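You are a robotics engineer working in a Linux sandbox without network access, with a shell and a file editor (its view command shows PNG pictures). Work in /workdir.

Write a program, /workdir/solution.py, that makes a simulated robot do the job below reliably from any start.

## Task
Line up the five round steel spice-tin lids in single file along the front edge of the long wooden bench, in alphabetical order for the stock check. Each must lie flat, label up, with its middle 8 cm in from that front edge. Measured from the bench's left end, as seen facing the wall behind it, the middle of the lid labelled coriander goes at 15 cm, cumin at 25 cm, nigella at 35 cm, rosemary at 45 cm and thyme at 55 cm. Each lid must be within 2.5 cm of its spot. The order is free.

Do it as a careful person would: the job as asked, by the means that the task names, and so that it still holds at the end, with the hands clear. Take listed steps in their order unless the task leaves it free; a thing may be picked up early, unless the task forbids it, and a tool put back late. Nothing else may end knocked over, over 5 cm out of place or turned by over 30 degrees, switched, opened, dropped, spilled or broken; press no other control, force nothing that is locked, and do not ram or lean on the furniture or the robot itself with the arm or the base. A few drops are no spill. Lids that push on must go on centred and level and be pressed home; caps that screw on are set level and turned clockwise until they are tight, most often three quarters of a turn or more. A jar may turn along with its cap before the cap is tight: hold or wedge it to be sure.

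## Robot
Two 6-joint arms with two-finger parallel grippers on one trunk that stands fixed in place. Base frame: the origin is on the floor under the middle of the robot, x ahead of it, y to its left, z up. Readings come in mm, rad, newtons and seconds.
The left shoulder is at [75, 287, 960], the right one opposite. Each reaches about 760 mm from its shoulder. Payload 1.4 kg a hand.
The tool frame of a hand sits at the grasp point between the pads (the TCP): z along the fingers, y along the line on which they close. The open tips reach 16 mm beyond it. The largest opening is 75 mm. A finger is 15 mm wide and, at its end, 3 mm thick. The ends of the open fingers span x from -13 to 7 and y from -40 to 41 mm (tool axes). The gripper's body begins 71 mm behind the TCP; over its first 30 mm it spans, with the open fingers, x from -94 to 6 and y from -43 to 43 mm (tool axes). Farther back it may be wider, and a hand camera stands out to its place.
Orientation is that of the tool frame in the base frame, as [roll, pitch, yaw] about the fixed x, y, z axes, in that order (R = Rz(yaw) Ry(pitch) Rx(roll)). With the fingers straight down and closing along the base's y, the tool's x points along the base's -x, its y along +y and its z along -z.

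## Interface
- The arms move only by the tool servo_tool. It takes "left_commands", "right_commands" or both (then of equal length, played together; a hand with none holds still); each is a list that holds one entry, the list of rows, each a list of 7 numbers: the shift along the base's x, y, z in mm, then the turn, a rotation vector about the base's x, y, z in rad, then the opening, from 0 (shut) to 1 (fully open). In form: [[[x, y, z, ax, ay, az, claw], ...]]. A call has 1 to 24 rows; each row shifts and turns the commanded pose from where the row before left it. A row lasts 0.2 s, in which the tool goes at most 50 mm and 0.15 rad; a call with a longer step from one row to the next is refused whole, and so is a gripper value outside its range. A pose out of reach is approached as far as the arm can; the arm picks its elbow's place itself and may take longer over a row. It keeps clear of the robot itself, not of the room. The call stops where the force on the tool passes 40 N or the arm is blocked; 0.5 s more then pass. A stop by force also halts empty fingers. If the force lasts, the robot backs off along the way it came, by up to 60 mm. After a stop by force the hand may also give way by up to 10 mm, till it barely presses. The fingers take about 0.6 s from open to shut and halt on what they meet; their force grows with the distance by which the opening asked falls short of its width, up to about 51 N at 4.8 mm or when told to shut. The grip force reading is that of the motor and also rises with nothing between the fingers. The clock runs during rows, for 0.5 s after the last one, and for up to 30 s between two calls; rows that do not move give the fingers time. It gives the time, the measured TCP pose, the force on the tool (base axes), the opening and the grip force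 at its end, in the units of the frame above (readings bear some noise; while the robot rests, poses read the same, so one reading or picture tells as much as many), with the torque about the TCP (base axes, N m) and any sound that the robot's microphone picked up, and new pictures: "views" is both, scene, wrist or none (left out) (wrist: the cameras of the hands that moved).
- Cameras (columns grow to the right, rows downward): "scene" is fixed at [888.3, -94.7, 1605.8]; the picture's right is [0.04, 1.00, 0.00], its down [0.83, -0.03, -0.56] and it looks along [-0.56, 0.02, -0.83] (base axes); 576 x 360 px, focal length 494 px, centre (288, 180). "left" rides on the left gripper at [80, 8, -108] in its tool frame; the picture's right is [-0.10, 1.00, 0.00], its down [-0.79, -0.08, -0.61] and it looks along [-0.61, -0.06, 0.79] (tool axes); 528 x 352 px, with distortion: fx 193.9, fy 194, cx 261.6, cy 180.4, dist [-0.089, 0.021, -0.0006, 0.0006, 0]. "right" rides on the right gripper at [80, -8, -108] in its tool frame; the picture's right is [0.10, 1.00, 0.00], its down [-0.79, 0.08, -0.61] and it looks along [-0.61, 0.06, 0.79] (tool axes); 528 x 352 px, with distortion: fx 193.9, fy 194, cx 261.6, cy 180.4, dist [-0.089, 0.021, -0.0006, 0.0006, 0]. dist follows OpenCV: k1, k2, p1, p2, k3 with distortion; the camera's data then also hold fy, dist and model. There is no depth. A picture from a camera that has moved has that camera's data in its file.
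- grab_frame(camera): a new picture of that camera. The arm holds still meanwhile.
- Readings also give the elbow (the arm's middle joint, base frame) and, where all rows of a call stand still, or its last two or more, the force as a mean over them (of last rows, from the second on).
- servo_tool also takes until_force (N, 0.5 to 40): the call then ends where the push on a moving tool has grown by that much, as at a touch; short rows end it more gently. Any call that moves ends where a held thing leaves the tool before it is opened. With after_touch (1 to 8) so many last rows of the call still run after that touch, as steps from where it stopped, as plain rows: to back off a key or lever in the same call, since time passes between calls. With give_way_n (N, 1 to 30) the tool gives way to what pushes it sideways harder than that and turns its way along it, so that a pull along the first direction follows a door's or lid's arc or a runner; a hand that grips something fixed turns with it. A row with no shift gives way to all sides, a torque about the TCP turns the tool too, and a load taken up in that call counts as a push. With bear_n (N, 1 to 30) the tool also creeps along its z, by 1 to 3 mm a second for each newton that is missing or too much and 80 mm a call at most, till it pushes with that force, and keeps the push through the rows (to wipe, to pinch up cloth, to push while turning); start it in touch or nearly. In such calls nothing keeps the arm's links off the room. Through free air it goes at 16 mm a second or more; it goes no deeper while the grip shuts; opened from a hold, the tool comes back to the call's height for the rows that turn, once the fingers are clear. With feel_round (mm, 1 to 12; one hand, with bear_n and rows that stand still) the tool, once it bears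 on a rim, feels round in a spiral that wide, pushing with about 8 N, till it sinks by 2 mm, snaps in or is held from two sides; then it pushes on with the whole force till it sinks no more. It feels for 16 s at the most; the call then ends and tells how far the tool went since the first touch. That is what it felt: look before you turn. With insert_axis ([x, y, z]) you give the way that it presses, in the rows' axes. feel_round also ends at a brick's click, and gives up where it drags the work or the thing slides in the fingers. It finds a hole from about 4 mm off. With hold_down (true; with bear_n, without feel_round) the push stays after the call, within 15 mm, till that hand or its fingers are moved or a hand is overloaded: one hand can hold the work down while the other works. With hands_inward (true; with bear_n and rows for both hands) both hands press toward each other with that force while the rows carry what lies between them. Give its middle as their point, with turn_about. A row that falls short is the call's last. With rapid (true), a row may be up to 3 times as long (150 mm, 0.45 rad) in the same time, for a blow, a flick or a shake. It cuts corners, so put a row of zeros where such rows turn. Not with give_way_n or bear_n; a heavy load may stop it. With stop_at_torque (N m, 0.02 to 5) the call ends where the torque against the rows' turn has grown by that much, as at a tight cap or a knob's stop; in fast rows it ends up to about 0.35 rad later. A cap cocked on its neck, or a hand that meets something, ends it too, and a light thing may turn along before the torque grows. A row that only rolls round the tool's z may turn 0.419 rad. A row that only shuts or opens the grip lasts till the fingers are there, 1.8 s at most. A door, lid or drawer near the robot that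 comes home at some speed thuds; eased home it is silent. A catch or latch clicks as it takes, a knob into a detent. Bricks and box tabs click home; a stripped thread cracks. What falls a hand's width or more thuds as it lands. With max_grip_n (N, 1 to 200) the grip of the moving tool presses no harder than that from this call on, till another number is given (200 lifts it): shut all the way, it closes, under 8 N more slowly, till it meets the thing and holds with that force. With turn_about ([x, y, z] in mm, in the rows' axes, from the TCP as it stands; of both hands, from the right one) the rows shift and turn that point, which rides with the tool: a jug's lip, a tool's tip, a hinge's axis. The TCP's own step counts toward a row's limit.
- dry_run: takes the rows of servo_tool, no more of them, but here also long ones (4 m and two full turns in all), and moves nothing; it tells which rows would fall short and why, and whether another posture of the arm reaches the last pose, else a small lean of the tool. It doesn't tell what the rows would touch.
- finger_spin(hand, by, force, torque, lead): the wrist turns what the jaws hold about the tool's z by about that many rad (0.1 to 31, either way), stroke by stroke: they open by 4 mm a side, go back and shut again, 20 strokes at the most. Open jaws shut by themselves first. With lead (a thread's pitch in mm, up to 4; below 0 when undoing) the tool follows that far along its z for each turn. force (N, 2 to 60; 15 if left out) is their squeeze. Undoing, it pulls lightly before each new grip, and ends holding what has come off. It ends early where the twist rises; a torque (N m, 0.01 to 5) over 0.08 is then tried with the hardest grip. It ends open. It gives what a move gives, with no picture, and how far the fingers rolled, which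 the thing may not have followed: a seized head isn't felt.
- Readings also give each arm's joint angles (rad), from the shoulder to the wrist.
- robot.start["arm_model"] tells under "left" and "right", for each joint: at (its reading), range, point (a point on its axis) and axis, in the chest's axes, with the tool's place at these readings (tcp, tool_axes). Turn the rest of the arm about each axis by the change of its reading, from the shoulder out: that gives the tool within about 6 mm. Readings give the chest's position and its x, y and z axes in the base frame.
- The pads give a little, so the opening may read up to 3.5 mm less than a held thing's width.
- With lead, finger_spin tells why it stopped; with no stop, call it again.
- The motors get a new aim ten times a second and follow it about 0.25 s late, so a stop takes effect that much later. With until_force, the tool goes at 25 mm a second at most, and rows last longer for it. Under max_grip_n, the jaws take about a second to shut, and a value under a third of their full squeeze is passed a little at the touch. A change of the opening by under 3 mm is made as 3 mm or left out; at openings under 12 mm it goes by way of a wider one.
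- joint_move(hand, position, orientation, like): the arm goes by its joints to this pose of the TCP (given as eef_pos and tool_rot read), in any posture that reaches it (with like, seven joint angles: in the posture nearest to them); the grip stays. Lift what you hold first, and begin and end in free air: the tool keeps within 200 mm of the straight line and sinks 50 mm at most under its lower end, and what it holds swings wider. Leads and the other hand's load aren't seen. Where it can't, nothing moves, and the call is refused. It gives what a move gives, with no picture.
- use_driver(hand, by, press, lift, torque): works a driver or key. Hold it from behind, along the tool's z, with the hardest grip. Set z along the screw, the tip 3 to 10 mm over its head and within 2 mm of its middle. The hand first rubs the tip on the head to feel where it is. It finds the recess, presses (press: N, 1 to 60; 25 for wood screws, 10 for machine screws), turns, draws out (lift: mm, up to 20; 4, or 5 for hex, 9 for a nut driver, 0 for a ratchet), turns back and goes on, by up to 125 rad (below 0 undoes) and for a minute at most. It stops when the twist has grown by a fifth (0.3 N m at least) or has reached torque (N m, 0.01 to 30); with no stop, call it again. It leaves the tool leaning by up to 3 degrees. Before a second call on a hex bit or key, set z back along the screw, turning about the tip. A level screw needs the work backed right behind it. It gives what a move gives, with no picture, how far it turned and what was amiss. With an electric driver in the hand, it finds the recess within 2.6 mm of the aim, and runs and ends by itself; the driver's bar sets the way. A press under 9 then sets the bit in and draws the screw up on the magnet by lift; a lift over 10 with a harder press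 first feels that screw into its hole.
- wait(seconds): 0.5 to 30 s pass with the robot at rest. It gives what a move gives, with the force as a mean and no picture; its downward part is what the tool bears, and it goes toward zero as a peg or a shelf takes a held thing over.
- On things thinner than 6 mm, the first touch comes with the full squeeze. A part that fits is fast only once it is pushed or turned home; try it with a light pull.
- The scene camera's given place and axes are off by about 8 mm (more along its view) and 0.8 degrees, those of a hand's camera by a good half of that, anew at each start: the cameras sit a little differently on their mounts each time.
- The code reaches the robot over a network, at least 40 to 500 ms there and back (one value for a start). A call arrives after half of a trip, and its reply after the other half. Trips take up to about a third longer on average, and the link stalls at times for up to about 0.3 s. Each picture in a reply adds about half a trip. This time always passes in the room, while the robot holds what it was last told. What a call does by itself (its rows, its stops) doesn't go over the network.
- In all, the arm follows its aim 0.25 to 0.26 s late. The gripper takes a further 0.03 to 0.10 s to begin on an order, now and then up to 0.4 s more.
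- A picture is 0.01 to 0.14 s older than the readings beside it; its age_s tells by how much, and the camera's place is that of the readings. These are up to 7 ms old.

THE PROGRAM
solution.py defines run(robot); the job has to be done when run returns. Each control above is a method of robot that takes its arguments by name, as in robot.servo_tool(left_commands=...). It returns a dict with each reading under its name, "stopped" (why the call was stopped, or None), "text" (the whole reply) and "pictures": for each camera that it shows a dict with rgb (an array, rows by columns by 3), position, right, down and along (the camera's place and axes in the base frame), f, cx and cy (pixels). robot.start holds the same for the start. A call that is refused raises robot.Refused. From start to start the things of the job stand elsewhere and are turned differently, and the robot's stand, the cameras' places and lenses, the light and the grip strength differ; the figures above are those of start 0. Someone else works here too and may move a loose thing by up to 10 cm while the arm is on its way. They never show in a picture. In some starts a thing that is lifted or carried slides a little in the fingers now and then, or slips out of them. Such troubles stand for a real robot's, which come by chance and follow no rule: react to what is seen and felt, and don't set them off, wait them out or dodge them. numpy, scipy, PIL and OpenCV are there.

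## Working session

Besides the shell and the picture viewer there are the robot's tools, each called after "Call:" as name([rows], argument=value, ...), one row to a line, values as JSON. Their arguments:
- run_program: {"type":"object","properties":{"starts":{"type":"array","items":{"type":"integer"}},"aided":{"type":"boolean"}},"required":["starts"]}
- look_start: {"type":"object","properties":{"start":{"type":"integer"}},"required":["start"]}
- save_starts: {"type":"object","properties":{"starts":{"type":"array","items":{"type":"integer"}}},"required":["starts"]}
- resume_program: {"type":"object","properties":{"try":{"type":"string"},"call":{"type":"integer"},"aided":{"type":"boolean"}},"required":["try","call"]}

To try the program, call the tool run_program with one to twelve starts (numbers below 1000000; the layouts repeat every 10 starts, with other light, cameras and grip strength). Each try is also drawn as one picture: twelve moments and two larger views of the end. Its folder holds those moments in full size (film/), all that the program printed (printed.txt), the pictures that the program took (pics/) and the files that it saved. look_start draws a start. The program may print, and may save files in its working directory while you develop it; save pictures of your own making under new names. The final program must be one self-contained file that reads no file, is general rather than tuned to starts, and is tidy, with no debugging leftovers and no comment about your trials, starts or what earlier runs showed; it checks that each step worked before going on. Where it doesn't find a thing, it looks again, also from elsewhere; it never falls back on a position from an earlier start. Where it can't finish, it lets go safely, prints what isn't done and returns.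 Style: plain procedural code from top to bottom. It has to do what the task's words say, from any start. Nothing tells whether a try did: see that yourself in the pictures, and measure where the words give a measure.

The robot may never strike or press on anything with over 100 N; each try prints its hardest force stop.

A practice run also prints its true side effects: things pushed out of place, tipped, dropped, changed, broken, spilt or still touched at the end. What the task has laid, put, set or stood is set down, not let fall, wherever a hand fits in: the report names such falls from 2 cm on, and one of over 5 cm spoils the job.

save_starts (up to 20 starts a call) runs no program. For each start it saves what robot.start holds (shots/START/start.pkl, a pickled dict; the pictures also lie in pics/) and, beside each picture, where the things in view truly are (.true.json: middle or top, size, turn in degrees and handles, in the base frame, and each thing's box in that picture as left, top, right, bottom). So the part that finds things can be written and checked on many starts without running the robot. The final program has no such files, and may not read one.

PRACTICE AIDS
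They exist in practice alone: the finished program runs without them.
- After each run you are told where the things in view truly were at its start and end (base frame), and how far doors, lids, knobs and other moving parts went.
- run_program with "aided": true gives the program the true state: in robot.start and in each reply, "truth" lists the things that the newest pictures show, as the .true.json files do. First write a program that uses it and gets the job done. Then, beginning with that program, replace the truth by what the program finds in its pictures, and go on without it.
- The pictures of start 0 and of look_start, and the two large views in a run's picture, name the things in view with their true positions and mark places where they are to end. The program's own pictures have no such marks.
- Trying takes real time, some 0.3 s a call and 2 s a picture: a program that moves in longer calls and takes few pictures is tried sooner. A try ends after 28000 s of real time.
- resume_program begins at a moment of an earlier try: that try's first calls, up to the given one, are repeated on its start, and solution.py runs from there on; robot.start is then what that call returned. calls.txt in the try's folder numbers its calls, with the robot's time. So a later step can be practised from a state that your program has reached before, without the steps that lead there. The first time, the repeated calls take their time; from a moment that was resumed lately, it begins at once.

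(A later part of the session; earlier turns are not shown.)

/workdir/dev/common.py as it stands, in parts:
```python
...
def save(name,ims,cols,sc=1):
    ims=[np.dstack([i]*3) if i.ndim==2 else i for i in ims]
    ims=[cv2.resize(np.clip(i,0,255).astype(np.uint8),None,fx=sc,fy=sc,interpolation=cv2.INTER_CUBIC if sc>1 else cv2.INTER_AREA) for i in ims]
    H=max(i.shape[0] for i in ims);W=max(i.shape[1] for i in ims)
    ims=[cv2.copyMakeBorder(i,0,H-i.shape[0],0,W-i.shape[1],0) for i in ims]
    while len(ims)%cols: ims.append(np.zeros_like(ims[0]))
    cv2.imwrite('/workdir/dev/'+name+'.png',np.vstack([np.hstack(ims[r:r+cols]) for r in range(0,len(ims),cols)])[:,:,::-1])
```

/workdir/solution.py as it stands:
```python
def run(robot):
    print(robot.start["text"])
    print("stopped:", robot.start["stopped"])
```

Call:
resume_program(try="038_start4128", call=85)

```text
start 4128: the program ran to its end; ended at 268 s after 0 calls; force stops 1, the hardest at 40 N; side effects: none; picture: runs/039_start4128/film.png
truly, at the start (base frame, mm): coriander tin lid middle [530.0, -125.0, 827.0], turned 180.0 degrees; long bench top [480.0, -500.0, 820.0], turned 180.0 degrees; cumin tin lid middle [570.0, -15.0, 827.0], turned 180.0 degrees; nigella tin lid middle [530.0, -295.0, 827.0], turned 180.0 degrees; rosemary tin lid middle [590.0, -210.0, 827.0], turned 180.0 degrees; thyme tin lid middle [540.0, -415.0, 827.0], turned 180.0 degrees
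truly, at the end (base frame, mm): coriander tin lid middle [530.0, -125.0, 827.0], turned 180.0 degrees; long bench top [480.0, -500.0, 820.0], turned 180.0 degrees; cumin tin lid middle [433.0, 87.0, 827.0], turned -163.0 degrees; nigella tin lid middle [431.0, -17.0, 827.0], turned -143.0 degrees; rosemary tin lid middle [590.0, -210.0, 827.0], turned 180.0 degrees; thyme tin lid middle [429.0, -215.0, 827.0], turned -153.0 degrees; white dough box lid middle [620.0, 7.0, 609.0], turned -90.0 degrees; seed box middle [820.0, -135.0, 863.0], turned -85.0 degrees; seed box lid middle [820.0, -135.0, 899.0], turned -85.0 degrees; white dough box middle [620.0, 7.0, 513.0], turned -90.0 degrees; white dough box lid middle [620.0, -474.0, 609.0], turned -88.0 degrees
time: 267.9
left_eef_pos: [531.7, -130.7, 842.7]
left_tool_rot: [3.037, 0.661, 2.267]
left_force: [4.2, -3.5, 1.0]
left_wrist_torque: [-0.08, 0.02, -0.07]
left_gripper_width: 75.0
left_grasp_force: 0.0
left_joint angles: [0.754, 1.286, 0.0, 0.428, 0.759, 1.6, -0.094]
left_elbow: [259.0, 113.0, 1034.0]
right_eef_pos: [241.2, -490.4, 981.6]
right_tool_rot: [3.127, 0.064, 2.32]
right_force: [0.3, -0.5, -0.2]
right_wrist_torque: [-0.02, -0.01, 0.02]
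right_gripper_width: 75.0
right_grasp_force: 0.0
right_joint angles: [-0.819, 0.073, 0.0, 1.735, 1.271, 1.559, 0.003]
right_elbow: [87.0, -329.0, 1223.0]
left joints allow a turn about the tool's z of: [1.92, -2.094]
chest position: [-0.1, -0.1, 960.0]
chest axes: [[1.0, 0.0, 0.0001], [0.0, 1.0, 0.0], [-0.0001, 0.0, 1.0]]
stops so far: 1, the hardest at 40 N
stopped in row 3 (left hand): the force on the tool passed its limit at 40 N (the readings are from after the stop); the commanded pose is now the measured one
stopped: stopped in row 3 (left hand): the force on the tool passed its limit at 40 N (the readings are from after the stop); the commanded pose is now the measured one
```

View /workdir/dev/o.png

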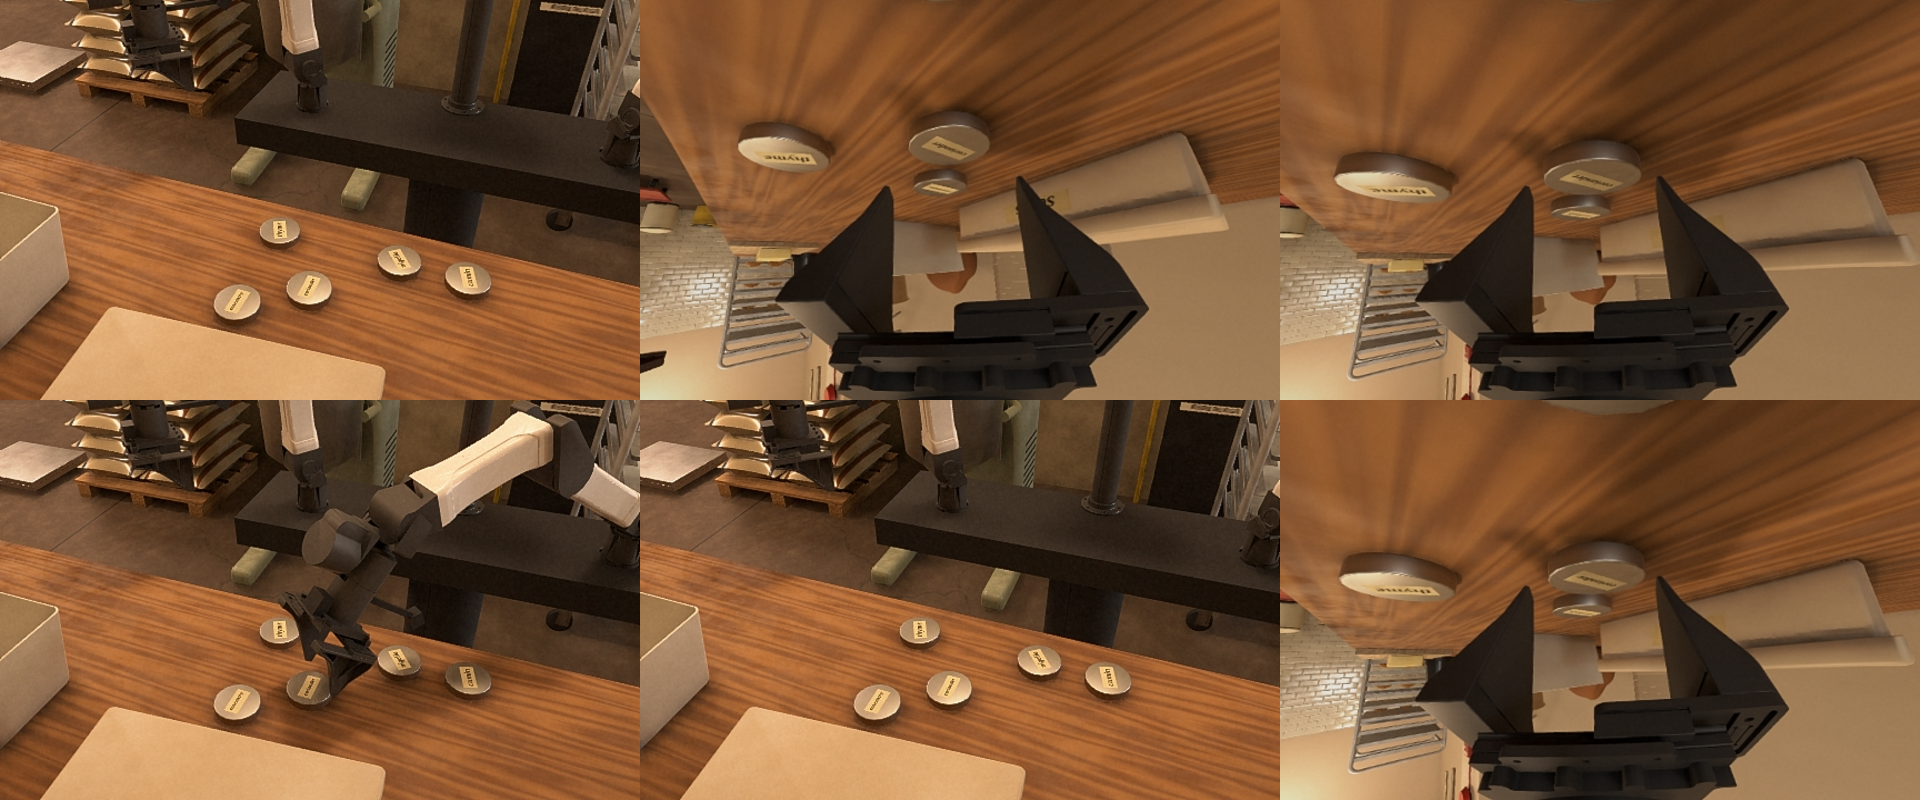

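Call:
resume_program(try="038_start4128", call=84)

```text
start 4128: the program ran to its end; ended at 267 s after 0 calls; force stops 0; side effects: none; picture: runs/040_start4128/film.png
truly, at the start (base frame, mm): coriander tin lid middle [530.0, -125.0, 827.0], turned 180.0 degrees; long bench top [480.0, -500.0, 820.0], turned 180.0 degrees; cumin tin lid middle [570.0, -15.0, 827.0], turned 180.0 degrees; nigella tin lid middle [530.0, -295.0, 827.0], turned 180.0 degrees; rosemary tin lid middle [590.0, -210.0, 827.0], turned 180.0 degrees; thyme tin lid middle [540.0, -415.0, 827.0], turned 180.0 degrees
truly, at the end (base frame, mm): coriander tin lid middle [530.0, -125.0, 827.0], turned 180.0 degrees; long bench top [480.0, -500.0, 820.0], turned 180.0 degrees; cumin tin lid middle [433.0, 87.0, 827.0], turned -163.0 degrees; nigella tin lid middle [431.0, -17.0, 827.0], turned -143.0 degrees; rosemary tin lid middle [590.0, -210.0, 827.0], turned 180.0 degrees; thyme tin lid middle [429.0, -215.0, 827.0], turned -153.0 degrees; white dough box lid middle [620.0, 7.0, 609.0], turned -90.0 degrees; seed box middle [820.0, -135.0, 863.0], turned -85.0 degrees; seed box lid middle [820.0, -135.0, 899.0], turned -85.0 degrees; white dough box lid middle [620.0, -474.0, 609.0], turned -88.0 degrees; white dough box middle [620.0, 7.0, 513.0], turned -90.0 degrees
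time: 266.7
left_eef_pos: [531.6, -132.0, 851.4]
left_tool_rot: [3.035, 0.665, 2.266]
left_force: [2.0, -1.0, 1.4]
left_wrist_torque: [0.01, 0.03, -0.07]
left_gripper_width: 75.0
left_grasp_force: 0.0
left_joint angles: [0.756, 1.316, 0.0, 0.333, 0.82, 1.604, -0.094]
left_elbow: [260.0, 111.0, 1026.0]
right_eef_pos: [241.0, -490.3, 981.6]
right_tool_rot: [3.129, 0.063, 2.318]
right_force: [-0.3, 0.0, -0.5]
right_wrist_torque: [-0.04, -0.03, 0.04]
right_gripper_width: 75.0
right_grasp_force: 0.0
right_joint angles: [-0.819, 0.073, 0.0, 1.735, 1.271, 1.559, 0.003]
right_elbow: [87.0, -329.0, 1223.0]
left joints allow a turn about the tool's z of: [1.92, -2.094]
chest position: [0.0, -0.1, 960.0]
chest axes: [[1.0, 0.0, 0.0], [0.0, 1.0, 0.0], [0.0, 0.0, 1.0]]
stopped: None
```

View /workdir/runs/039_start4128/film.png

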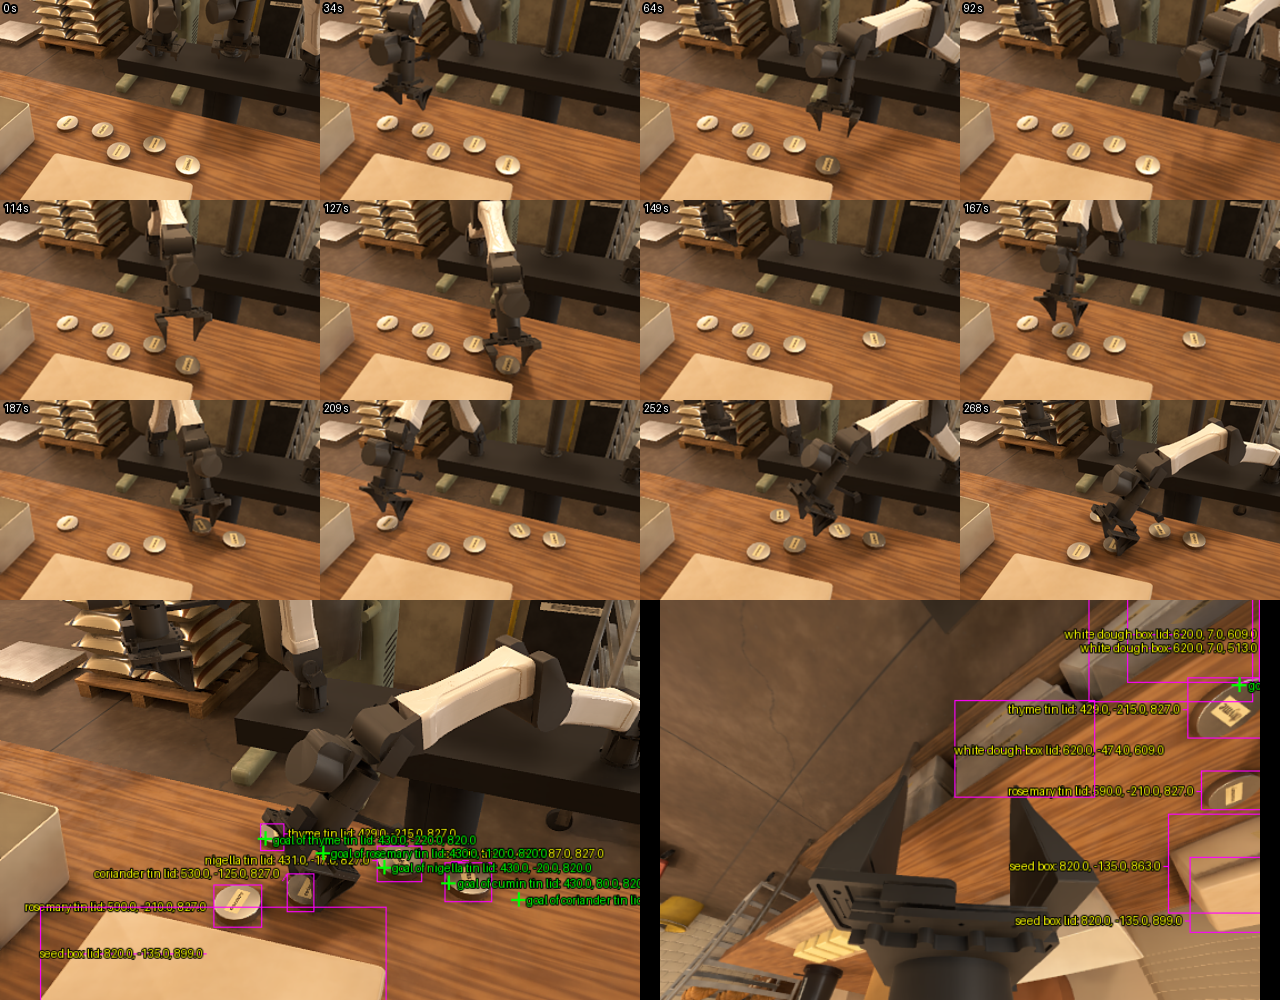

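```bash
cd /workdir && cp dev/final_v8.py solution.py && md5sum solution.py && cat dev/knocks.py && cat dev/replay.py | head -60; for s in 4032 4087; do echo == $s; cat runs/038_start$s/printed.txt; awk '{printf "%s:%s:%s ", $1,$2,substr($4,1,1)}' runs/038_start$s/calls.txt; echo; done
```

```text
f0f8cef35fb8bb943a3b52095c1b796f  solution.py
"""From replay outputs: lids that shifted a little between scene pictures (a carry moves one lid far)."""
import sys,re,numpy as np
for f in sys.argv[1:]:
    known=[];out=[];n=0
    for l in open(f):
        if re.match(r'\d+_scene',l):
            P=[np.array(m,float) for m in re.findall(r'\((-?\d+),(-?\d+)\|\S+ (?:0\.8|0\.9)\d s(?:0\.9|1\.0)',l)]
            for p in P:
                d=[np.linalg.norm(p-k) for k in known]
                if d and min(d)<45:
                    i=int(np.argmin(d))
                    if d[i]>4.5: out.append('%s %s->%s'%(l[:9],known[i],p))
                    known[i]=p
                else: known.append(p);n+=1
    print(f[8:-4],'places',n,*out)
"""Replay a try's pictures through the perception code: replay.py RUN_DIR [first_shown]"""
import sys,glob,json,os,pickle,cv2,numpy as np
from scipy.spatial.transform import Rotation as Rt
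sys.path.insert(0,'/workdir/dev');import sol as S
np.set_printoptions(precision=1,suppress=True,linewidth=200)
d=sys.argv[1]+'/pics/'
def load(n):
    p=json.load(open(d+n+'.json'));p['rgb']=cv2.imread(d+n+'.png')[...,::-1].copy();return p
st=pickle.load(open('/workdir/shots/1000/start.pkl','rb'))
mount={}
for h in('left','right'):
    p=st['pictures'][h];R=Rt.from_euler('xyz',st[h+'_tool_rot']).as_matrix()
    mount[h]=(R.T@(np.array(p['position'])-st[h+'_eef_pos']),R.T@np.column_stack([p[k] for k in('right','down','along')]))
def setpose(world,h,p):
    R=np.column_stack([p[k] for k in('right','down','along')])@mount[h][1].T
    R=Rt.from_matrix(R)
    world['reply'][h+'_tool_rot']=R.as_euler('xyz');world['reply'][h+'_eef_pos']=np.array(p['position'])-R.as_matrix()@mount[h][0]
Q=sorted(os.path.basename(f)[:-4] for f in glob.glob(d+'*.png') if not os.path.basename(f).startswith('000'))
cur=[None]
def grab(world,cam):
    n=Q.pop(0);assert n.endswith(cam),(n,cam);p=load(n);cur[0]=n
    if cam!='scene':setpose(world,cam,p)
    return p
S.grab=grab;S.go_out=lambda *a:True
def desc(v): return " ".join("%s(%.0f,%.0f|%.2f %.2f s%.2f)"%(S.NAMES[np.argmax(l["matches"])][:3],*l["xy"],l["sharpness"],l["matches"].max(),l['share']) for l in v["lids"])
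hv=S.hand_view
def hand_view(w,h):
    v=hv(w,h);print(cur[0],'links',len(v['links']),'shift',S.shift_at(h,v['tip']),'twist',np.degrees(S.turn_vector(h['twist'])),'tipcam',v['tip_in_camera'],desc(v));return v
S.hand_view=hand_view
st0=S.is_strained
def is_strained(v):
    r=st0(v)
    if r: print("  STRAINED",cur[0],round(np.degrees(S.norm(S.turn_vector(v["axes"]@v["prior"][1].T))),1),desc(v))
    return r
S.is_strained=is_strained
lo=S.lock_on
def lock_on(w,v): lo(w,v);print('  lock_on')
S.lock_on=lock_on
chest=np.array(st['chest position'],float)
hands=[{"name":n,"base":chest+np.array(st["arm_model"][n]["point"][0])*[1,1,0],"errors":[],"drift":np.zeros((2,3)),"twist":np.eye(3),"opening":1.0,"parked":False} for n in("left","right")]
world={"robot":None,"reply":{},"hands":hands,"lids":[],"looks":0}
for h in('left','right'):setpose(world,h,load('000_'+h))
print(S.take_bearings(world),world['top'],world.get('corner'))
views={}
while Q:
    cam=Q[0].split('_')[1]
    if cam=='scene':
        v=S.scene_view(world);print(cur[0],desc(v))
    else: v=S.hand_view(world,hands[cam=='right'])
    S.note_lids(world,v);views[cur[0]]=v
pickle.dump((views,world['top']),open('/tmp/views_'+os.path.basename(sys.argv[1])+'.pkl','wb'))
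== 4032
Done: all five lids lie at their spots.
1:0.1:g 2:12.9:s 3:15.6:s 4:15.8:g 5:32.8:s 6:33.0:g 7:41.0:s 8:45.3:s 9:45.5:g 10:65.6:s 11:65.8:g 12:87.8:s 13:88.0:g 14:95.5:s 15:95.7:g 16:105.3:s 17:105.5:g 18:110.7:s 19:110.9:g 20:113.8:g 21:120.3:s 22:121.4:s 23:122.5:s 24:124.3:s 25:125.6:s 26:126.9:s 27:128.0:s 28:130.3:s 29:131.5:s 30:133.0:s 31:134.3:s 32:135.4:s 33:136.9:s 34:141.1:s 35:141.3:g 36:151.0:s 37:151.2:g 38:155.7:s 39:155.9:g 40:159.1:s 41:159.2:g 42:161.5:g 43:168.3:s 44:169.4:s 45:170.5:s 46:171.6:s 47:172.8:s 48:174.5:s 49:175.8:s 50:177.1:s 51:178.2:s 52:180.5:s 53:181.8:s 54:183.4:s 55:184.5:s 56:185.8:s 57:190.5:s 58:190.7:g 59:200.5:s 60:200.7:g 61:204.6:s 62:204.8:g 63:207.1:g 64:213.7:s 65:214.8:s 66:216.0:s 67:217.7:s 68:219.0:s 69:220.3:s 70:221.4:s 71:223.6:s 72:224.7:s 73:226.2:s 74:227.7:s 75:229.2:s 76:234.7:s 77:236.0:s 78:236.3:g 79:245.1:s 80:245.3:g 81:248.8:s 82:250.0:s 83:250.2:g 84:252.9:s 85:253.1:g 86:254.9:g 87:261.3:s 88:262.4:s 89:264.1:s 90:265.4:s 91:266.8:s 92:267.9:s 93:270.4:s 94:272.1:s 95:273.6:s 96:275.1:s 97:276.2:s 98:277.6:s 99:282.5:s 100:282.7:g 101:292.5:s 102:292.7:g 103:295.4:s 104:295.6:g 105:298.4:s 106:298.6:g 107:300.4:g 108:306.8:s 109:307.9:s 110:309.0:s 111:310.1:s 112:311.2:s 113:313.1:s 114:314.4:s 115:315.6:s 116:316.9:s 117:319.6:s 118:321.3:s 119:322.5:s 120:324.1:s 121:325.6:s 122:326.7:s 123:328.0:s 124:333.5:s 125:335.0:s 126:335.2:g 127:343.9:s 128:344.1:g 129:349.6:s 130:349.8:g 131:356.0:s 132:360.1:s 133:360.3:g 134:368.1:s 135:368.3:g 
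== 4087
Done: all five lids lie at their spots.
1:0.1:g 2:12.5:s 3:14.5:s 4:14.6:g 5:37.2:s 6:37.3:g 7:45.5:s 8:48.3:s 9:48.5:g 10:68.5:s 11:68.7:g 12:93.0:s 13:93.1:g 14:100.5:s 15:100.6:g 16:109.1:s 17:109.2:g 18:115.3:s 19:116.3:s 20:116.4:g 21:119.0:g 22:126.0:s 23:127.7:s 24:128.9:s 25:130.1:s 26:132.1:s 27:133.1:s 28:134.6:s 29:135.6:s 30:137.0:s 31:141.0:s 32:141.2:g 33:151.1:s 34:151.2:g 35:154.0:s 36:155.0:s 37:156.1:s 38:157.1:s 39:157.2:g 40:159.8:s 41:160.8:s 42:161.1:g 43:162.6:g 44:168.7:s 45:169.8:s 46:170.8:s 47:171.8:s 48:173.6:s 49:174.8:s 50:176.1:s 51:177.1:s 52:179.1:s 53:180.1:s 54:181.6:s 55:182.8:s 56:184.2:s 57:188.8:s 58:188.9:g 59:199.2:s 60:199.3:g 61:203.3:s 62:204.3:s 63:204.4:g 64:207.5:s 65:208.5:s 66:209.5:s 67:209.6:g 68:211.4:g 69:218.2:s 70:219.4:s 71:220.9:s 72:222.1:s 73:223.3:s 74:225.9:s 75:226.9:s 76:228.5:s 77:229.6:s 78:231.0:s 79:235.7:s 80:235.7:g 81:244.9:s 82:245.0:g 83:247.9:s 84:248.1:g 85:249.0:g 86:255.3:s 87:256.6:s 88:258.2:s 89:259.4:s 90:260.6:s 91:263.7:s 92:265.7:s 93:267.1:s 94:268.5:s 95:269.5:s 96:270.9:s 97:276.4:s 98:277.2:s 99:277.3:g 100:285.9:s 101:286.0:g 102:288.5:s 103:288.6:g 104:290.4:s 105:291.4:s 106:292.4:s 107:293.5:s 108:293.6:g 109:294.5:g 110:301.2:s 111:302.4:s 112:303.7:s 113:305.3:s 114:306.5:s 115:307.7:s 116:310.7:s 117:312.4:s 118:313.4:s 119:315.0:s 120:316.0:s 121:317.4:s 122:322.1:s 123:322.1:g 124:330.3:s 125:330.4:g 126:334.9:s 127:335.0:g 128:341.5:s 129:346.1:s 130:346.2:g 131:353.2:s 132:353.3:g 
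```

View /workdir/runs/038_start4032/film.png

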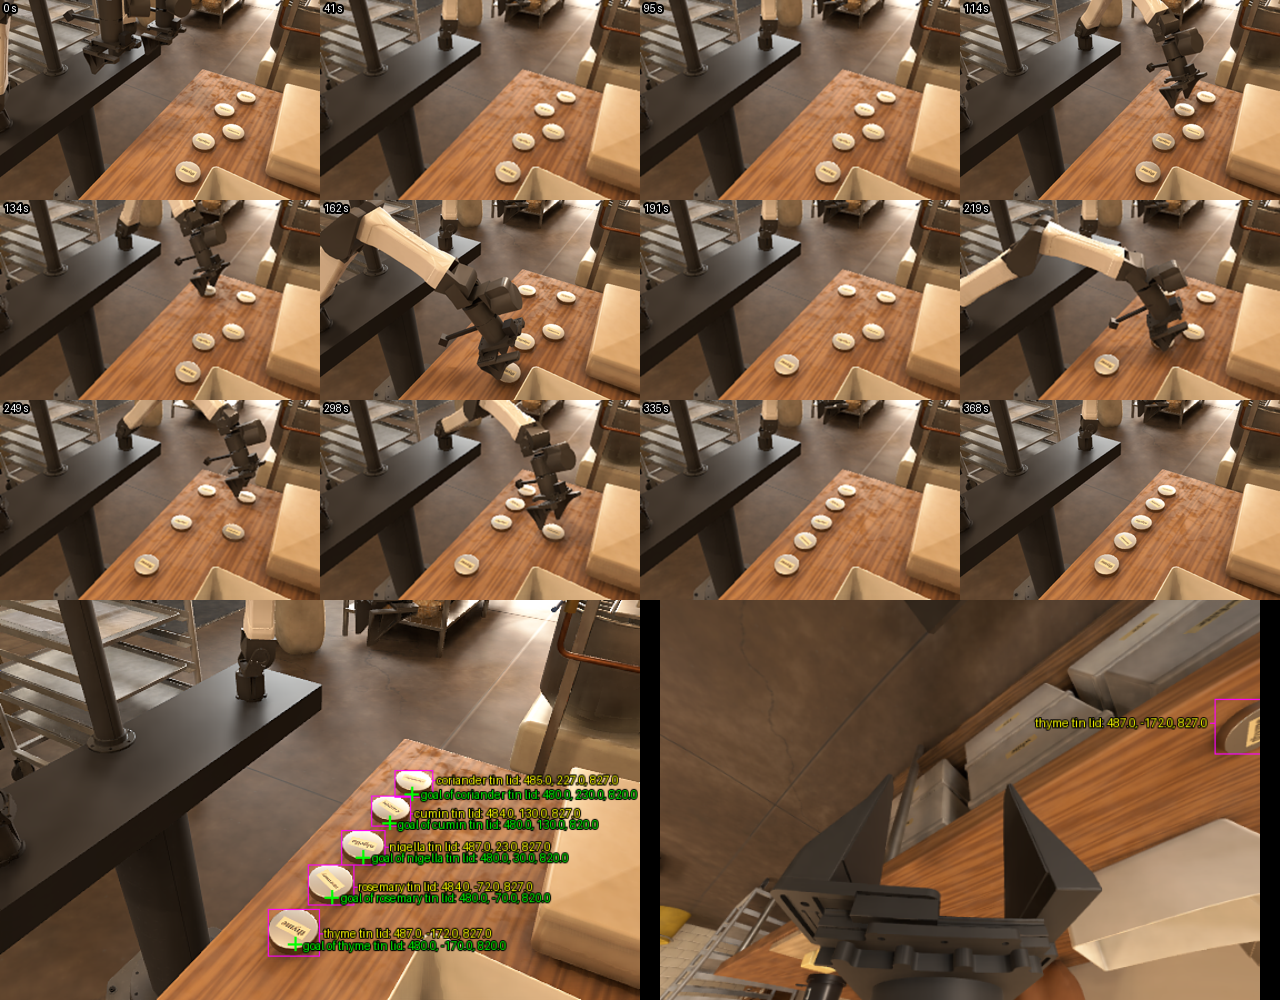

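View /workdir/runs/038_start4087/film.png

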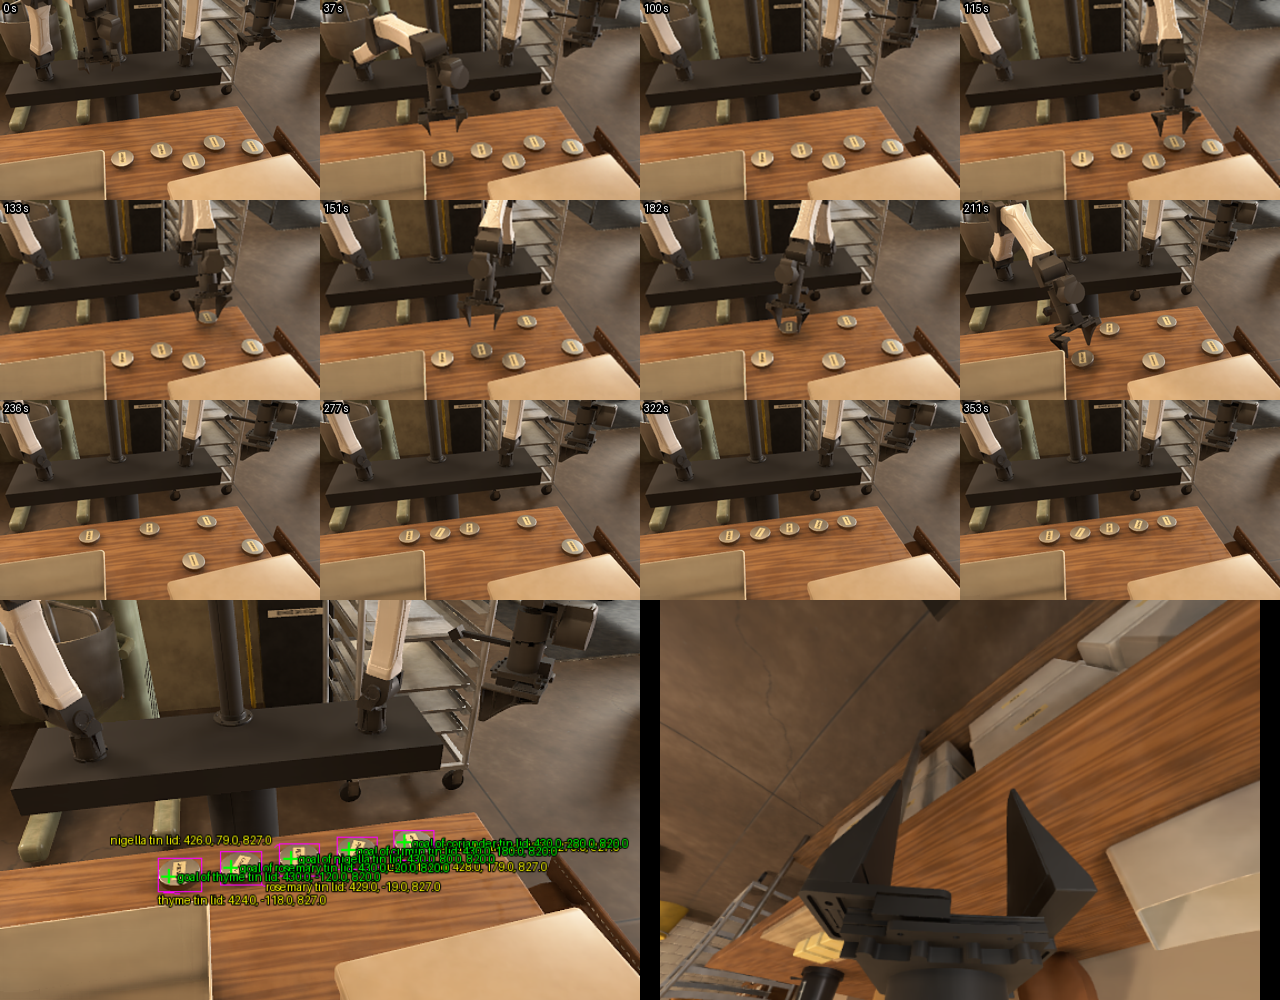

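Call:
run_program(starts=[5000,5011,5022,5033,5044,5055,5066,5077,5088,5099,5108,5116])

```text
start 5000: the program ran to its end; ended at 390 s after 139 calls; force stops 0; side effects: none; picture: runs/041_start5000/film.png
truly, at the start (base frame, mm): coriander tin lid middle [530.0, -57.0, 827.0], turned 180.0 degrees; long bench top [480.0, -450.0, 820.0], turned 180.0 degrees; cumin tin lid middle [570.0, 53.0, 827.0], turned 180.0 degrees; nigella tin lid middle [530.0, -227.0, 827.0], turned 180.0 degrees; rosemary tin lid middle [590.0, -142.0, 827.0], turned 180.0 degrees; thyme tin lid middle [540.0, -347.0, 827.0], turned 180.0 degrees
truly, at the end (base frame, mm): coriander tin lid middle [431.0, 229.0, 827.0], turned -153.0 degrees; long bench top [480.0, -450.0, 820.0], turned 180.0 degrees; cumin tin lid middle [429.0, 129.0, 827.0], turned -179.0 degrees; nigella tin lid middle [431.0, 31.0, 827.0], turned -148.0 degrees; rosemary tin lid middle [432.0, -68.0, 827.0], turned -165.0 degrees; thyme tin lid middle [431.0, -167.0, 827.0], turned -154.0 degrees
Done: all five lids lie at their spots.

start 5011: the program ran to its end; ended at 350 s after 117 calls; force stops 0; side effects: none; picture: runs/041_start5011/film.png
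truly, at the start (base frame, mm): coriander tin lid middle [580.0, 79.0, 827.0], turned 180.0 degrees; long bench top [530.0, -450.0, 820.0], turned 180.0 degrees; cumin tin lid middle [620.0, 189.0, 827.0], turned 180.0 degrees; nigella tin lid middle [580.0, -91.0, 827.0], turned 180.0 degrees; rosemary tin lid middle [640.0, -6.0, 827.0], turned 180.0 degrees; thyme tin lid middle [590.0, -211.0, 827.0], turned 180.0 degrees
truly, at the end (base frame, mm): coriander tin lid middle [480.0, 230.0, 827.0], turned -167.0 degrees; long bench top [530.0, -450.0, 820.0], turned 180.0 degrees; cumin tin lid middle [481.0, 134.0, 827.0], turned 170.0 degrees; nigella tin lid middle [481.0, 29.0, 827.0], turned -163.0 degrees; rosemary tin lid middle [483.0, -69.0, 827.0], turned -178.0 degrees; thyme tin lid middle [481.0, -167.0, 827.0], turned -173.0 degrees
Done: all five lids lie at their spots.

start 5022: the program ran to its end; ended at 374 s after 123 calls; force stops 0; side effects: none; picture: runs/041_start5022/film.png
truly, at the start (base frame, mm): coriander tin lid middle [580.0, 155.0, 827.0], turned 180.0 degrees; long bench top [530.0, -450.0, 820.0], turned -180.0 degrees; cumin tin lid middle [620.0, 265.0, 827.0], turned 180.0 degrees; nigella tin lid middle [580.0, -15.0, 827.0], turned 180.0 degrees; rosemary tin lid middle [640.0, 70.0, 827.0], turned 180.0 degrees; thyme tin lid middle [590.0, -135.0, 827.0], turned 180.0 degrees
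truly, at the end (base frame, mm): coriander tin lid middle [479.0, 229.0, 827.0], turned -173.0 degrees; long bench top [530.0, -450.0, 820.0], turned -180.0 degrees; cumin tin lid middle [477.0, 132.0, 827.0], turned 162.0 degrees; nigella tin lid middle [482.0, 29.0, 827.0], turned -170.0 degrees; rosemary tin lid middle [478.0, -70.0, 827.0], turned 159.0 degrees; thyme tin lid middle [477.0, -168.0, 827.0], turned -180.0 degrees
Done: all five lids lie at their spots.

start 5033: the program ran to its end; ended at 348 s after 120 calls; force stops 0; side effects: none; picture: runs/041_start5033/film.png
truly, at the start (base frame, mm): coriander tin lid middle [530.0, 193.0, 827.0], turned 180.0 degrees; long bench top [480.0, -400.0, 820.0], turned 180.0 degrees; cumin tin lid middle [570.0, 303.0, 827.0], turned 180.0 degrees; nigella tin lid middle [530.0, 23.0, 827.0], turned 180.0 degrees; rosemary tin lid middle [590.0, 108.0, 827.0], turned 180.0 degrees; thyme tin lid middle [540.0, -97.0, 827.0], turned 180.0 degrees
truly, at the end (base frame, mm): coriander tin lid middle [426.0, 281.0, 827.0], turned -170.0 degrees; long bench top [480.0, -400.0, 820.0], turned 180.0 degrees; cumin tin lid middle [429.0, 179.0, 827.0], turned 162.0 degrees; nigella tin lid middle [429.0, 79.0, 827.0], turned 180.0 degrees; rosemary tin lid middle [428.0, -22.0, 827.0], turned 158.0 degrees; thyme tin lid middle [430.0, -120.0, 827.0], turned -174.0 degrees
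Done: all five lids lie at their spots.

start 5044: the program ran to its end; ended at 350 s after 114 calls; force stops 0; side effects: none; picture: runs/041_start5044/film.png
truly, at the start (base frame, mm): coriander tin lid middle [530.0, -15.0, 827.0], turned 180.0 degrees; long bench top [480.0, -450.0, 820.0], turned 180.0 degrees; cumin tin lid middle [570.0, 95.0, 827.0], turned 180.0 degrees; nigella tin lid middle [530.0, -185.0, 827.0], turned 180.0 degrees; rosemary tin lid middle [590.0, -100.0, 827.0], turned 180.0 degrees; thyme tin lid middle [540.0, -305.0, 827.0], turned 180.0 degrees
truly, at the end (base frame, mm): coriander tin lid middle [427.0, 235.0, 827.0], turned -156.0 degrees; long bench top [480.0, -450.0, 820.0], turned 180.0 degrees; cumin tin lid middle [428.0, 134.0, 827.0], turned 177.0 degrees; nigella tin lid middle [435.0, 35.0, 827.0], turned -153.0 degrees; rosemary tin lid middle [432.0, -64.0, 827.0], turned -166.0 degrees; thyme tin lid middle [433.0, -167.0, 827.0], turned -159.0 degrees
Done: all five lids lie at their spots.

start 5055: the program ran to its end; ended at 361 s after 121 calls; force stops 0; side effects: none; picture: runs/041_start5055/film.png
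truly, at the start (base frame, mm): coriander tin lid middle [530.0, 237.0, 827.0], turned 180.0 degrees; long bench top [480.0, -400.0, 820.0], turned 180.0 degrees; cumin tin lid middle [570.0, 347.0, 827.0], turned 180.0 degrees; nigella tin lid middle [530.0, 67.0, 827.0], turned 180.0 degrees; rosemary tin lid middle [590.0, 152.0, 827.0], turned 180.0 degrees; thyme tin lid middle [540.0, -53.0, 827.0], turned 180.0 degrees
truly, at the end (base frame, mm): coriander tin lid middle [428.0, 281.0, 827.0], turned -176.0 degrees; long bench top [480.0, -400.0, 820.0], turned 180.0 degrees; cumin tin lid middle [429.0, 178.0, 827.0], turned 157.0 degrees; nigella tin lid middle [430.0, 78.0, 827.0], turned 175.0 degrees; rosemary tin lid middle [429.0, -23.0, 827.0], turned 159.0 degrees; thyme tin lid middle [429.0, -120.0, 827.0], turned 179.0 degrees
Done: all five lids lie at their spots.

start 5066: the program ran to its end; ended at 360 s after 118 calls; force stops 0; side effects: none; picture: runs/041_start5066/film.png
truly, at the start (base frame, mm): coriander tin lid middle [580.0, 55.0, 827.0], turned 180.0 degrees; long bench top [530.0, -450.0, 820.0], turned 180.0 degrees; cumin tin lid middle [620.0, 165.0, 827.0], turned 180.0 degrees; nigella tin lid middle [580.0, -115.0, 827.0], turned 180.0 degrees; rosemary tin lid middle [640.0, -30.0, 827.0], turned 180.0 degrees; thyme tin lid middle [590.0, -235.0, 827.0], turned 180.0 degrees
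truly, at the end (base frame, mm): coriander tin lid middle [480.0, 227.0, 827.0], turned -165.0 degrees; long bench top [530.0, -450.0, 820.0], turned 180.0 degrees; cumin tin lid middle [480.0, 129.0, 827.0], turned 172.0 degrees; nigella tin lid middle [485.0, 25.0, 827.0], turned -161.0 degrees; rosemary tin lid middle [479.0, -73.0, 827.0], turned -175.0 degrees; thyme tin lid middle [481.0, -173.0, 827.0], turned -171.0 degrees
Done: all five lids lie at their spots.

start 5077: the program ran to its end; ended at 326 s after 112 calls; force stops 0; side effects: none; picture: runs/041_start5077/film.png
truly, at the start (base frame, mm): coriander tin lid middle [530.0, 270.0, 827.0], turned 180.0 degrees; long bench top [480.0, -400.0, 820.0], turned 180.0 degrees; cumin tin lid middle [570.0, 380.0, 827.0], turned 180.0 degrees; nigella tin lid middle [530.0, 100.0, 827.0], turned 180.0 degrees; rosemary tin lid middle [590.0, 185.0, 827.0], turned 180.0 degrees; thyme tin lid middle [540.0, -20.0, 827.0], turned 180.0 degrees
truly, at the end (base frame, mm): coriander tin lid middle [430.0, 278.0, 827.0], turned -180.0 degrees; long bench top [480.0, -400.0, 820.0], turned 180.0 degrees; cumin tin lid middle [429.0, 180.0, 827.0], turned 152.0 degrees; nigella tin lid middle [429.0, 80.0, 827.0], turned 172.0 degrees; rosemary tin lid middle [430.0, -20.0, 827.0], turned 151.0 degrees; thyme tin lid middle [427.0, -119.0, 827.0], turned 176.0 degrees
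Done: all five lids lie at their spots.

start 5088: the program ran to its end; ended at 334 s after 116 calls; force stops 0; side effects: none; picture: runs/041_start5088/film.png
truly, at the start (base frame, mm): coriander tin lid middle [530.0, -125.0, 827.0], turned 180.0 degrees; long bench top [480.0, -500.0, 820.0], turned 180.0 degrees; cumin tin lid middle [570.0, -15.0, 827.0], turned 180.0 degrees; nigella tin lid middle [530.0, -295.0, 827.0], turned 180.0 degrees; rosemary tin lid middle [590.0, -210.0, 827.0], turned 180.0 degrees; thyme tin lid middle [540.0, -415.0, 827.0], turned 180.0 degrees
truly, at the end (base frame, mm): coriander tin lid middle [431.0, 186.0, 827.0], turned -147.0 degrees; long bench top [480.0, -500.0, 820.0], turned 180.0 degrees; cumin tin lid middle [433.0, 79.0, 827.0], turned -163.0 degrees; nigella tin lid middle [434.0, -21.0, 827.0], turned -144.0 degrees; rosemary tin lid middle [430.0, -123.0, 827.0], turned -168.0 degrees; thyme tin lid middle [429.0, -223.0, 827.0], turned -155.0 degrees
Done: all five lids lie at their spots.

start 5099: the program ran to its end; ended at 336 s after 115 calls; force stops 0; side effects: none; picture: runs/041_start5099/film.png
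truly, at the start (base frame, mm): coriander tin lid middle [530.0, -7.0, 827.0], turned 180.0 degrees; long bench top [480.0, -400.0, 820.0], turned 180.0 degrees; cumin tin lid middle [570.0, 103.0, 827.0], turned 180.0 degrees; nigella tin lid middle [530.0, -177.0, 827.0], turned 180.0 degrees; rosemary tin lid middle [590.0, -92.0, 827.0], turned 180.0 degrees; thyme tin lid middle [540.0, -297.0, 827.0], turned 180.0 degrees
truly, at the end (base frame, mm): coriander tin lid middle [432.0, 278.0, 827.0], turned -150.0 degrees; long bench top [480.0, -400.0, 820.0], turned 180.0 degrees; cumin tin lid middle [429.0, 178.0, 827.0], turned -177.0 degrees; nigella tin lid middle [434.0, 83.0, 827.0], turned -149.0 degrees; rosemary tin lid middle [428.0, -21.0, 827.0], turned -164.0 degrees; thyme tin lid middle [428.0, -119.0, 827.0], turned -154.0 degrees
Done: all five lids lie at their spots.

start 5108: the program ran to its end; ended at 353 s after 121 calls; force stops 0; side effects: none; picture: runs/041_start5108/film.png
truly, at the start (base frame, mm): coriander tin lid middle [530.0, -125.0, 827.0], turned 180.0 degrees; long bench top [480.0, -500.0, 820.0], turned 180.0 degrees; cumin tin lid middle [570.0, -15.0, 827.0], turned 180.0 degrees; nigella tin lid middle [530.0, -295.0, 827.0], turned 180.0 degrees; rosemary tin lid middle [590.0, -210.0, 827.0], turned 180.0 degrees; thyme tin lid middle [540.0, -415.0, 827.0], turned 180.0 degrees
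truly, at the end (base frame, mm): coriander tin lid middle [433.0, 181.0, 827.0], turned -155.0 degrees; long bench top [480.0, -500.0, 820.0], turned 180.0 degrees; cumin tin lid middle [434.0, 80.0, 827.0], turned -162.0 degrees; nigella tin lid middle [434.0, -22.0, 827.0], turned -144.0 degrees; rosemary tin lid middle [432.0, -122.0, 827.0], turned -165.0 degrees; thyme tin lid middle [431.0, -223.0, 827.0], turned -155.0 degrees
Done: all five lids lie at their spots.

start 5116: the program ran to its end; ended at 334 s after 118 calls; force stops 0; side effects: none; picture: runs/041_start5116/film.png
truly, at the start (base frame, mm): coriander tin lid middle [580.0, 55.0, 827.0], turned 180.0 degrees; long bench top [530.0, -450.0, 820.0], turned 180.0 degrees; cumin tin lid middle [620.0, 165.0, 827.0], turned 180.0 degrees; nigella tin lid middle [580.0, -115.0, 827.0], turned 180.0 degrees; rosemary tin lid middle [640.0, -30.0, 827.0], turned 180.0 degrees; thyme tin lid middle [590.0, -235.0, 827.0], turned 180.0 degrees
truly, at the end (base frame, mm): coriander tin lid middle [479.0, 229.0, 827.0], turned -165.0 degrees; long bench top [530.0, -450.0, 820.0], turned 180.0 degrees; cumin tin lid middle [482.0, 129.0, 827.0], turned 176.0 degrees; nigella tin lid middle [482.0, 29.0, 827.0], turned -161.0 degrees; rosemary tin lid middle [479.0, -76.0, 827.0], turned -170.0 degrees; thyme tin lid middle [480.0, -172.0, 827.0], turned -170.0 degrees
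Done: all five lids lie at their spots.
```

```bash
cd /workdir && mkdir -p /tmp/rp && ls -d runs/038_start* runs/041_start* | xargs -P 6 -I{} sh -c 'python3 dev/replay.py {} > /tmp/rp/$(basename {}).txt 2>&1'; python3 dev/knocks.py /tmp/rp/038_*.txt /tmp/rp/041_*.txt; grep -l Traceback /tmp/rp/038_* /tmp/rp/041_*; python3 - <<'EOF'
import glob
from PIL import Image
ds=sorted(glob.glob('/workdir/runs/041_start*'))
o=Image.new('RGB',(4*500,3*312))
for i,d in enumerate(ds):
    o.paste(Image.open(sorted(glob.glob(d+'/film/*.png'))[-1]).convert('RGB').resize((500,312)),((i%4)*500,(i//4)*312))
o.save('/workdir/dev/o.png')
EOF
md5sum solution.py dev/final_v8.py
```

```text
Still running in the background as job /tmp/bash_jobs.1000/73030eb3c9d9 (pid 12915).
```

View /workdir/dev/o.png

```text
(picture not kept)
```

View /workdir/runs/041_start5000/film.png

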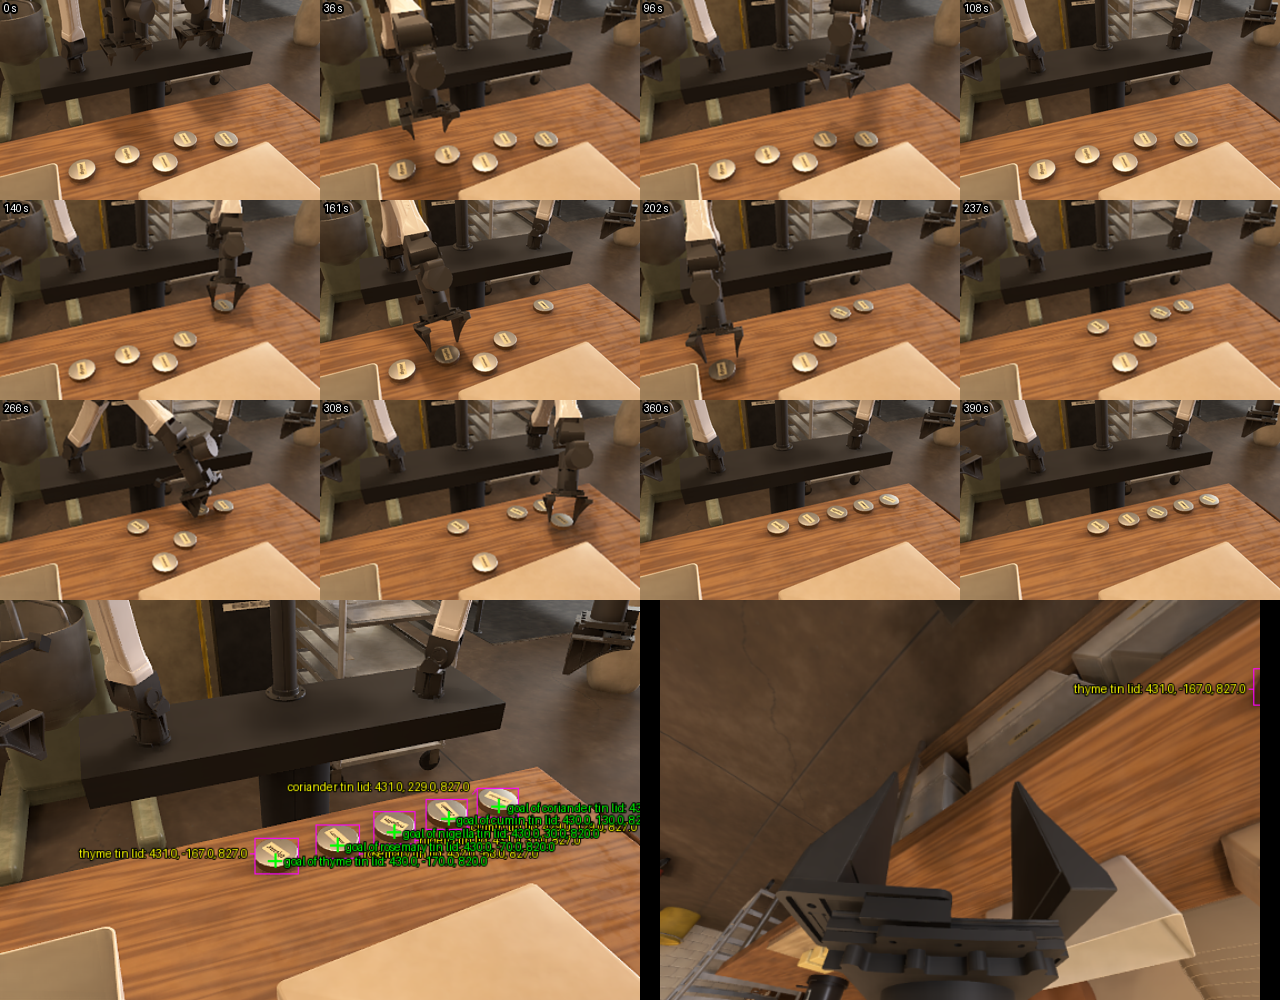

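```bash
ls -la /tmp/rp | grep -E '038_|041_'; nproc; uptime; ps aux | grep replay.py | grep -v grep | head
```

```text
-rw-r--r-- 1 agent agent 5559 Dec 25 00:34 038_start4010.txt
-rw-r--r-- 1 agent agent 5160 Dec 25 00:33 038_start4021.txt
-rw-r--r-- 1 agent agent 5403 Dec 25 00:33 038_start4032.txt
-rw-r--r-- 1 agent agent 5205 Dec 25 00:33 038_start4043.txt
-rw-r--r-- 1 agent agent 5564 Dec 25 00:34 038_start4054.txt
-rw-r--r-- 1 agent agent 5328 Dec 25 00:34 038_start4065.txt
-rw-r--r-- 1 agent agent 4995 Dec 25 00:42 038_start4076.txt
-rw-r--r-- 1 agent agent 5457 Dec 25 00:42 038_start4087.txt
-rw-r--r-- 1 agent agent 5207 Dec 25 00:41 038_start4098.txt
-rw-r--r-- 1 agent agent 4994 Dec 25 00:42 038_start4109.txt
-rw-r--r-- 1 agent agent 4847 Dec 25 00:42 038_start4115.txt
-rw-r--r-- 1 agent agent 6278 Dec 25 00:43 038_start4128.txt
-rw-r--r-- 1 agent agent    0 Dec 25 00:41 041_start5000.txt
-rw-r--r-- 1 agent agent    0 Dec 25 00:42 041_start5011.txt
-rw-r--r-- 1 agent agent    0 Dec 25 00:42 041_start5022.txt
-rw-r--r-- 1 agent agent    0 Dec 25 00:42 041_start5033.txt
-rw-r--r-- 1 agent agent    0 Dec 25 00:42 041_start5044.txt
-rw-r--r-- 1 agent agent    0 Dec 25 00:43 041_start5055.txt
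2
 00:45:50 up 12:08,  0 users,  load average: 9.89, 9.68, 9.10
agent    12919  0.0  0.0   3660  2412 ?        S    00:25   0:00 xargs -P 6 -I{} sh -c python3 dev/replay.py {} > /tmp/rp/$(basename {}).txt 2>&1
agent    13253  0.0  0.1   5260  4260 ?        S    00:41   0:00 sh -c python3 dev/replay.py runs/041_start5000 > /tmp/rp/$(basename runs/041_start5000).txt 2>&1
agent    13276  0.0  0.1   5260  4208 ?        S    00:42   0:00 sh -c python3 dev/replay.py runs/041_start5011 > /tmp/rp/$(basename runs/041_start5011).txt 2>&1
agent    13284  0.0  0.1   5260  4200 ?        S    00:42   0:00 sh -c python3 dev/replay.py runs/041_start5022 > /tmp/rp/$(basename runs/041_start5022).txt 2>&1
agent    13296  0.0  0.1   5260  4196 ?        S    00:42   0:00 sh -c python3 dev/replay.py runs/041_start5033 > /tmp/rp/$(basename runs/041_start5033).txt 2>&1
agent    13300  0.0  0.1   5260  4208 ?        S    00:42   0:00 sh -c python3 dev/replay.py runs/041_start5044 > /tmp/rp/$(basename runs/041_start5044).txt 2>&1
```

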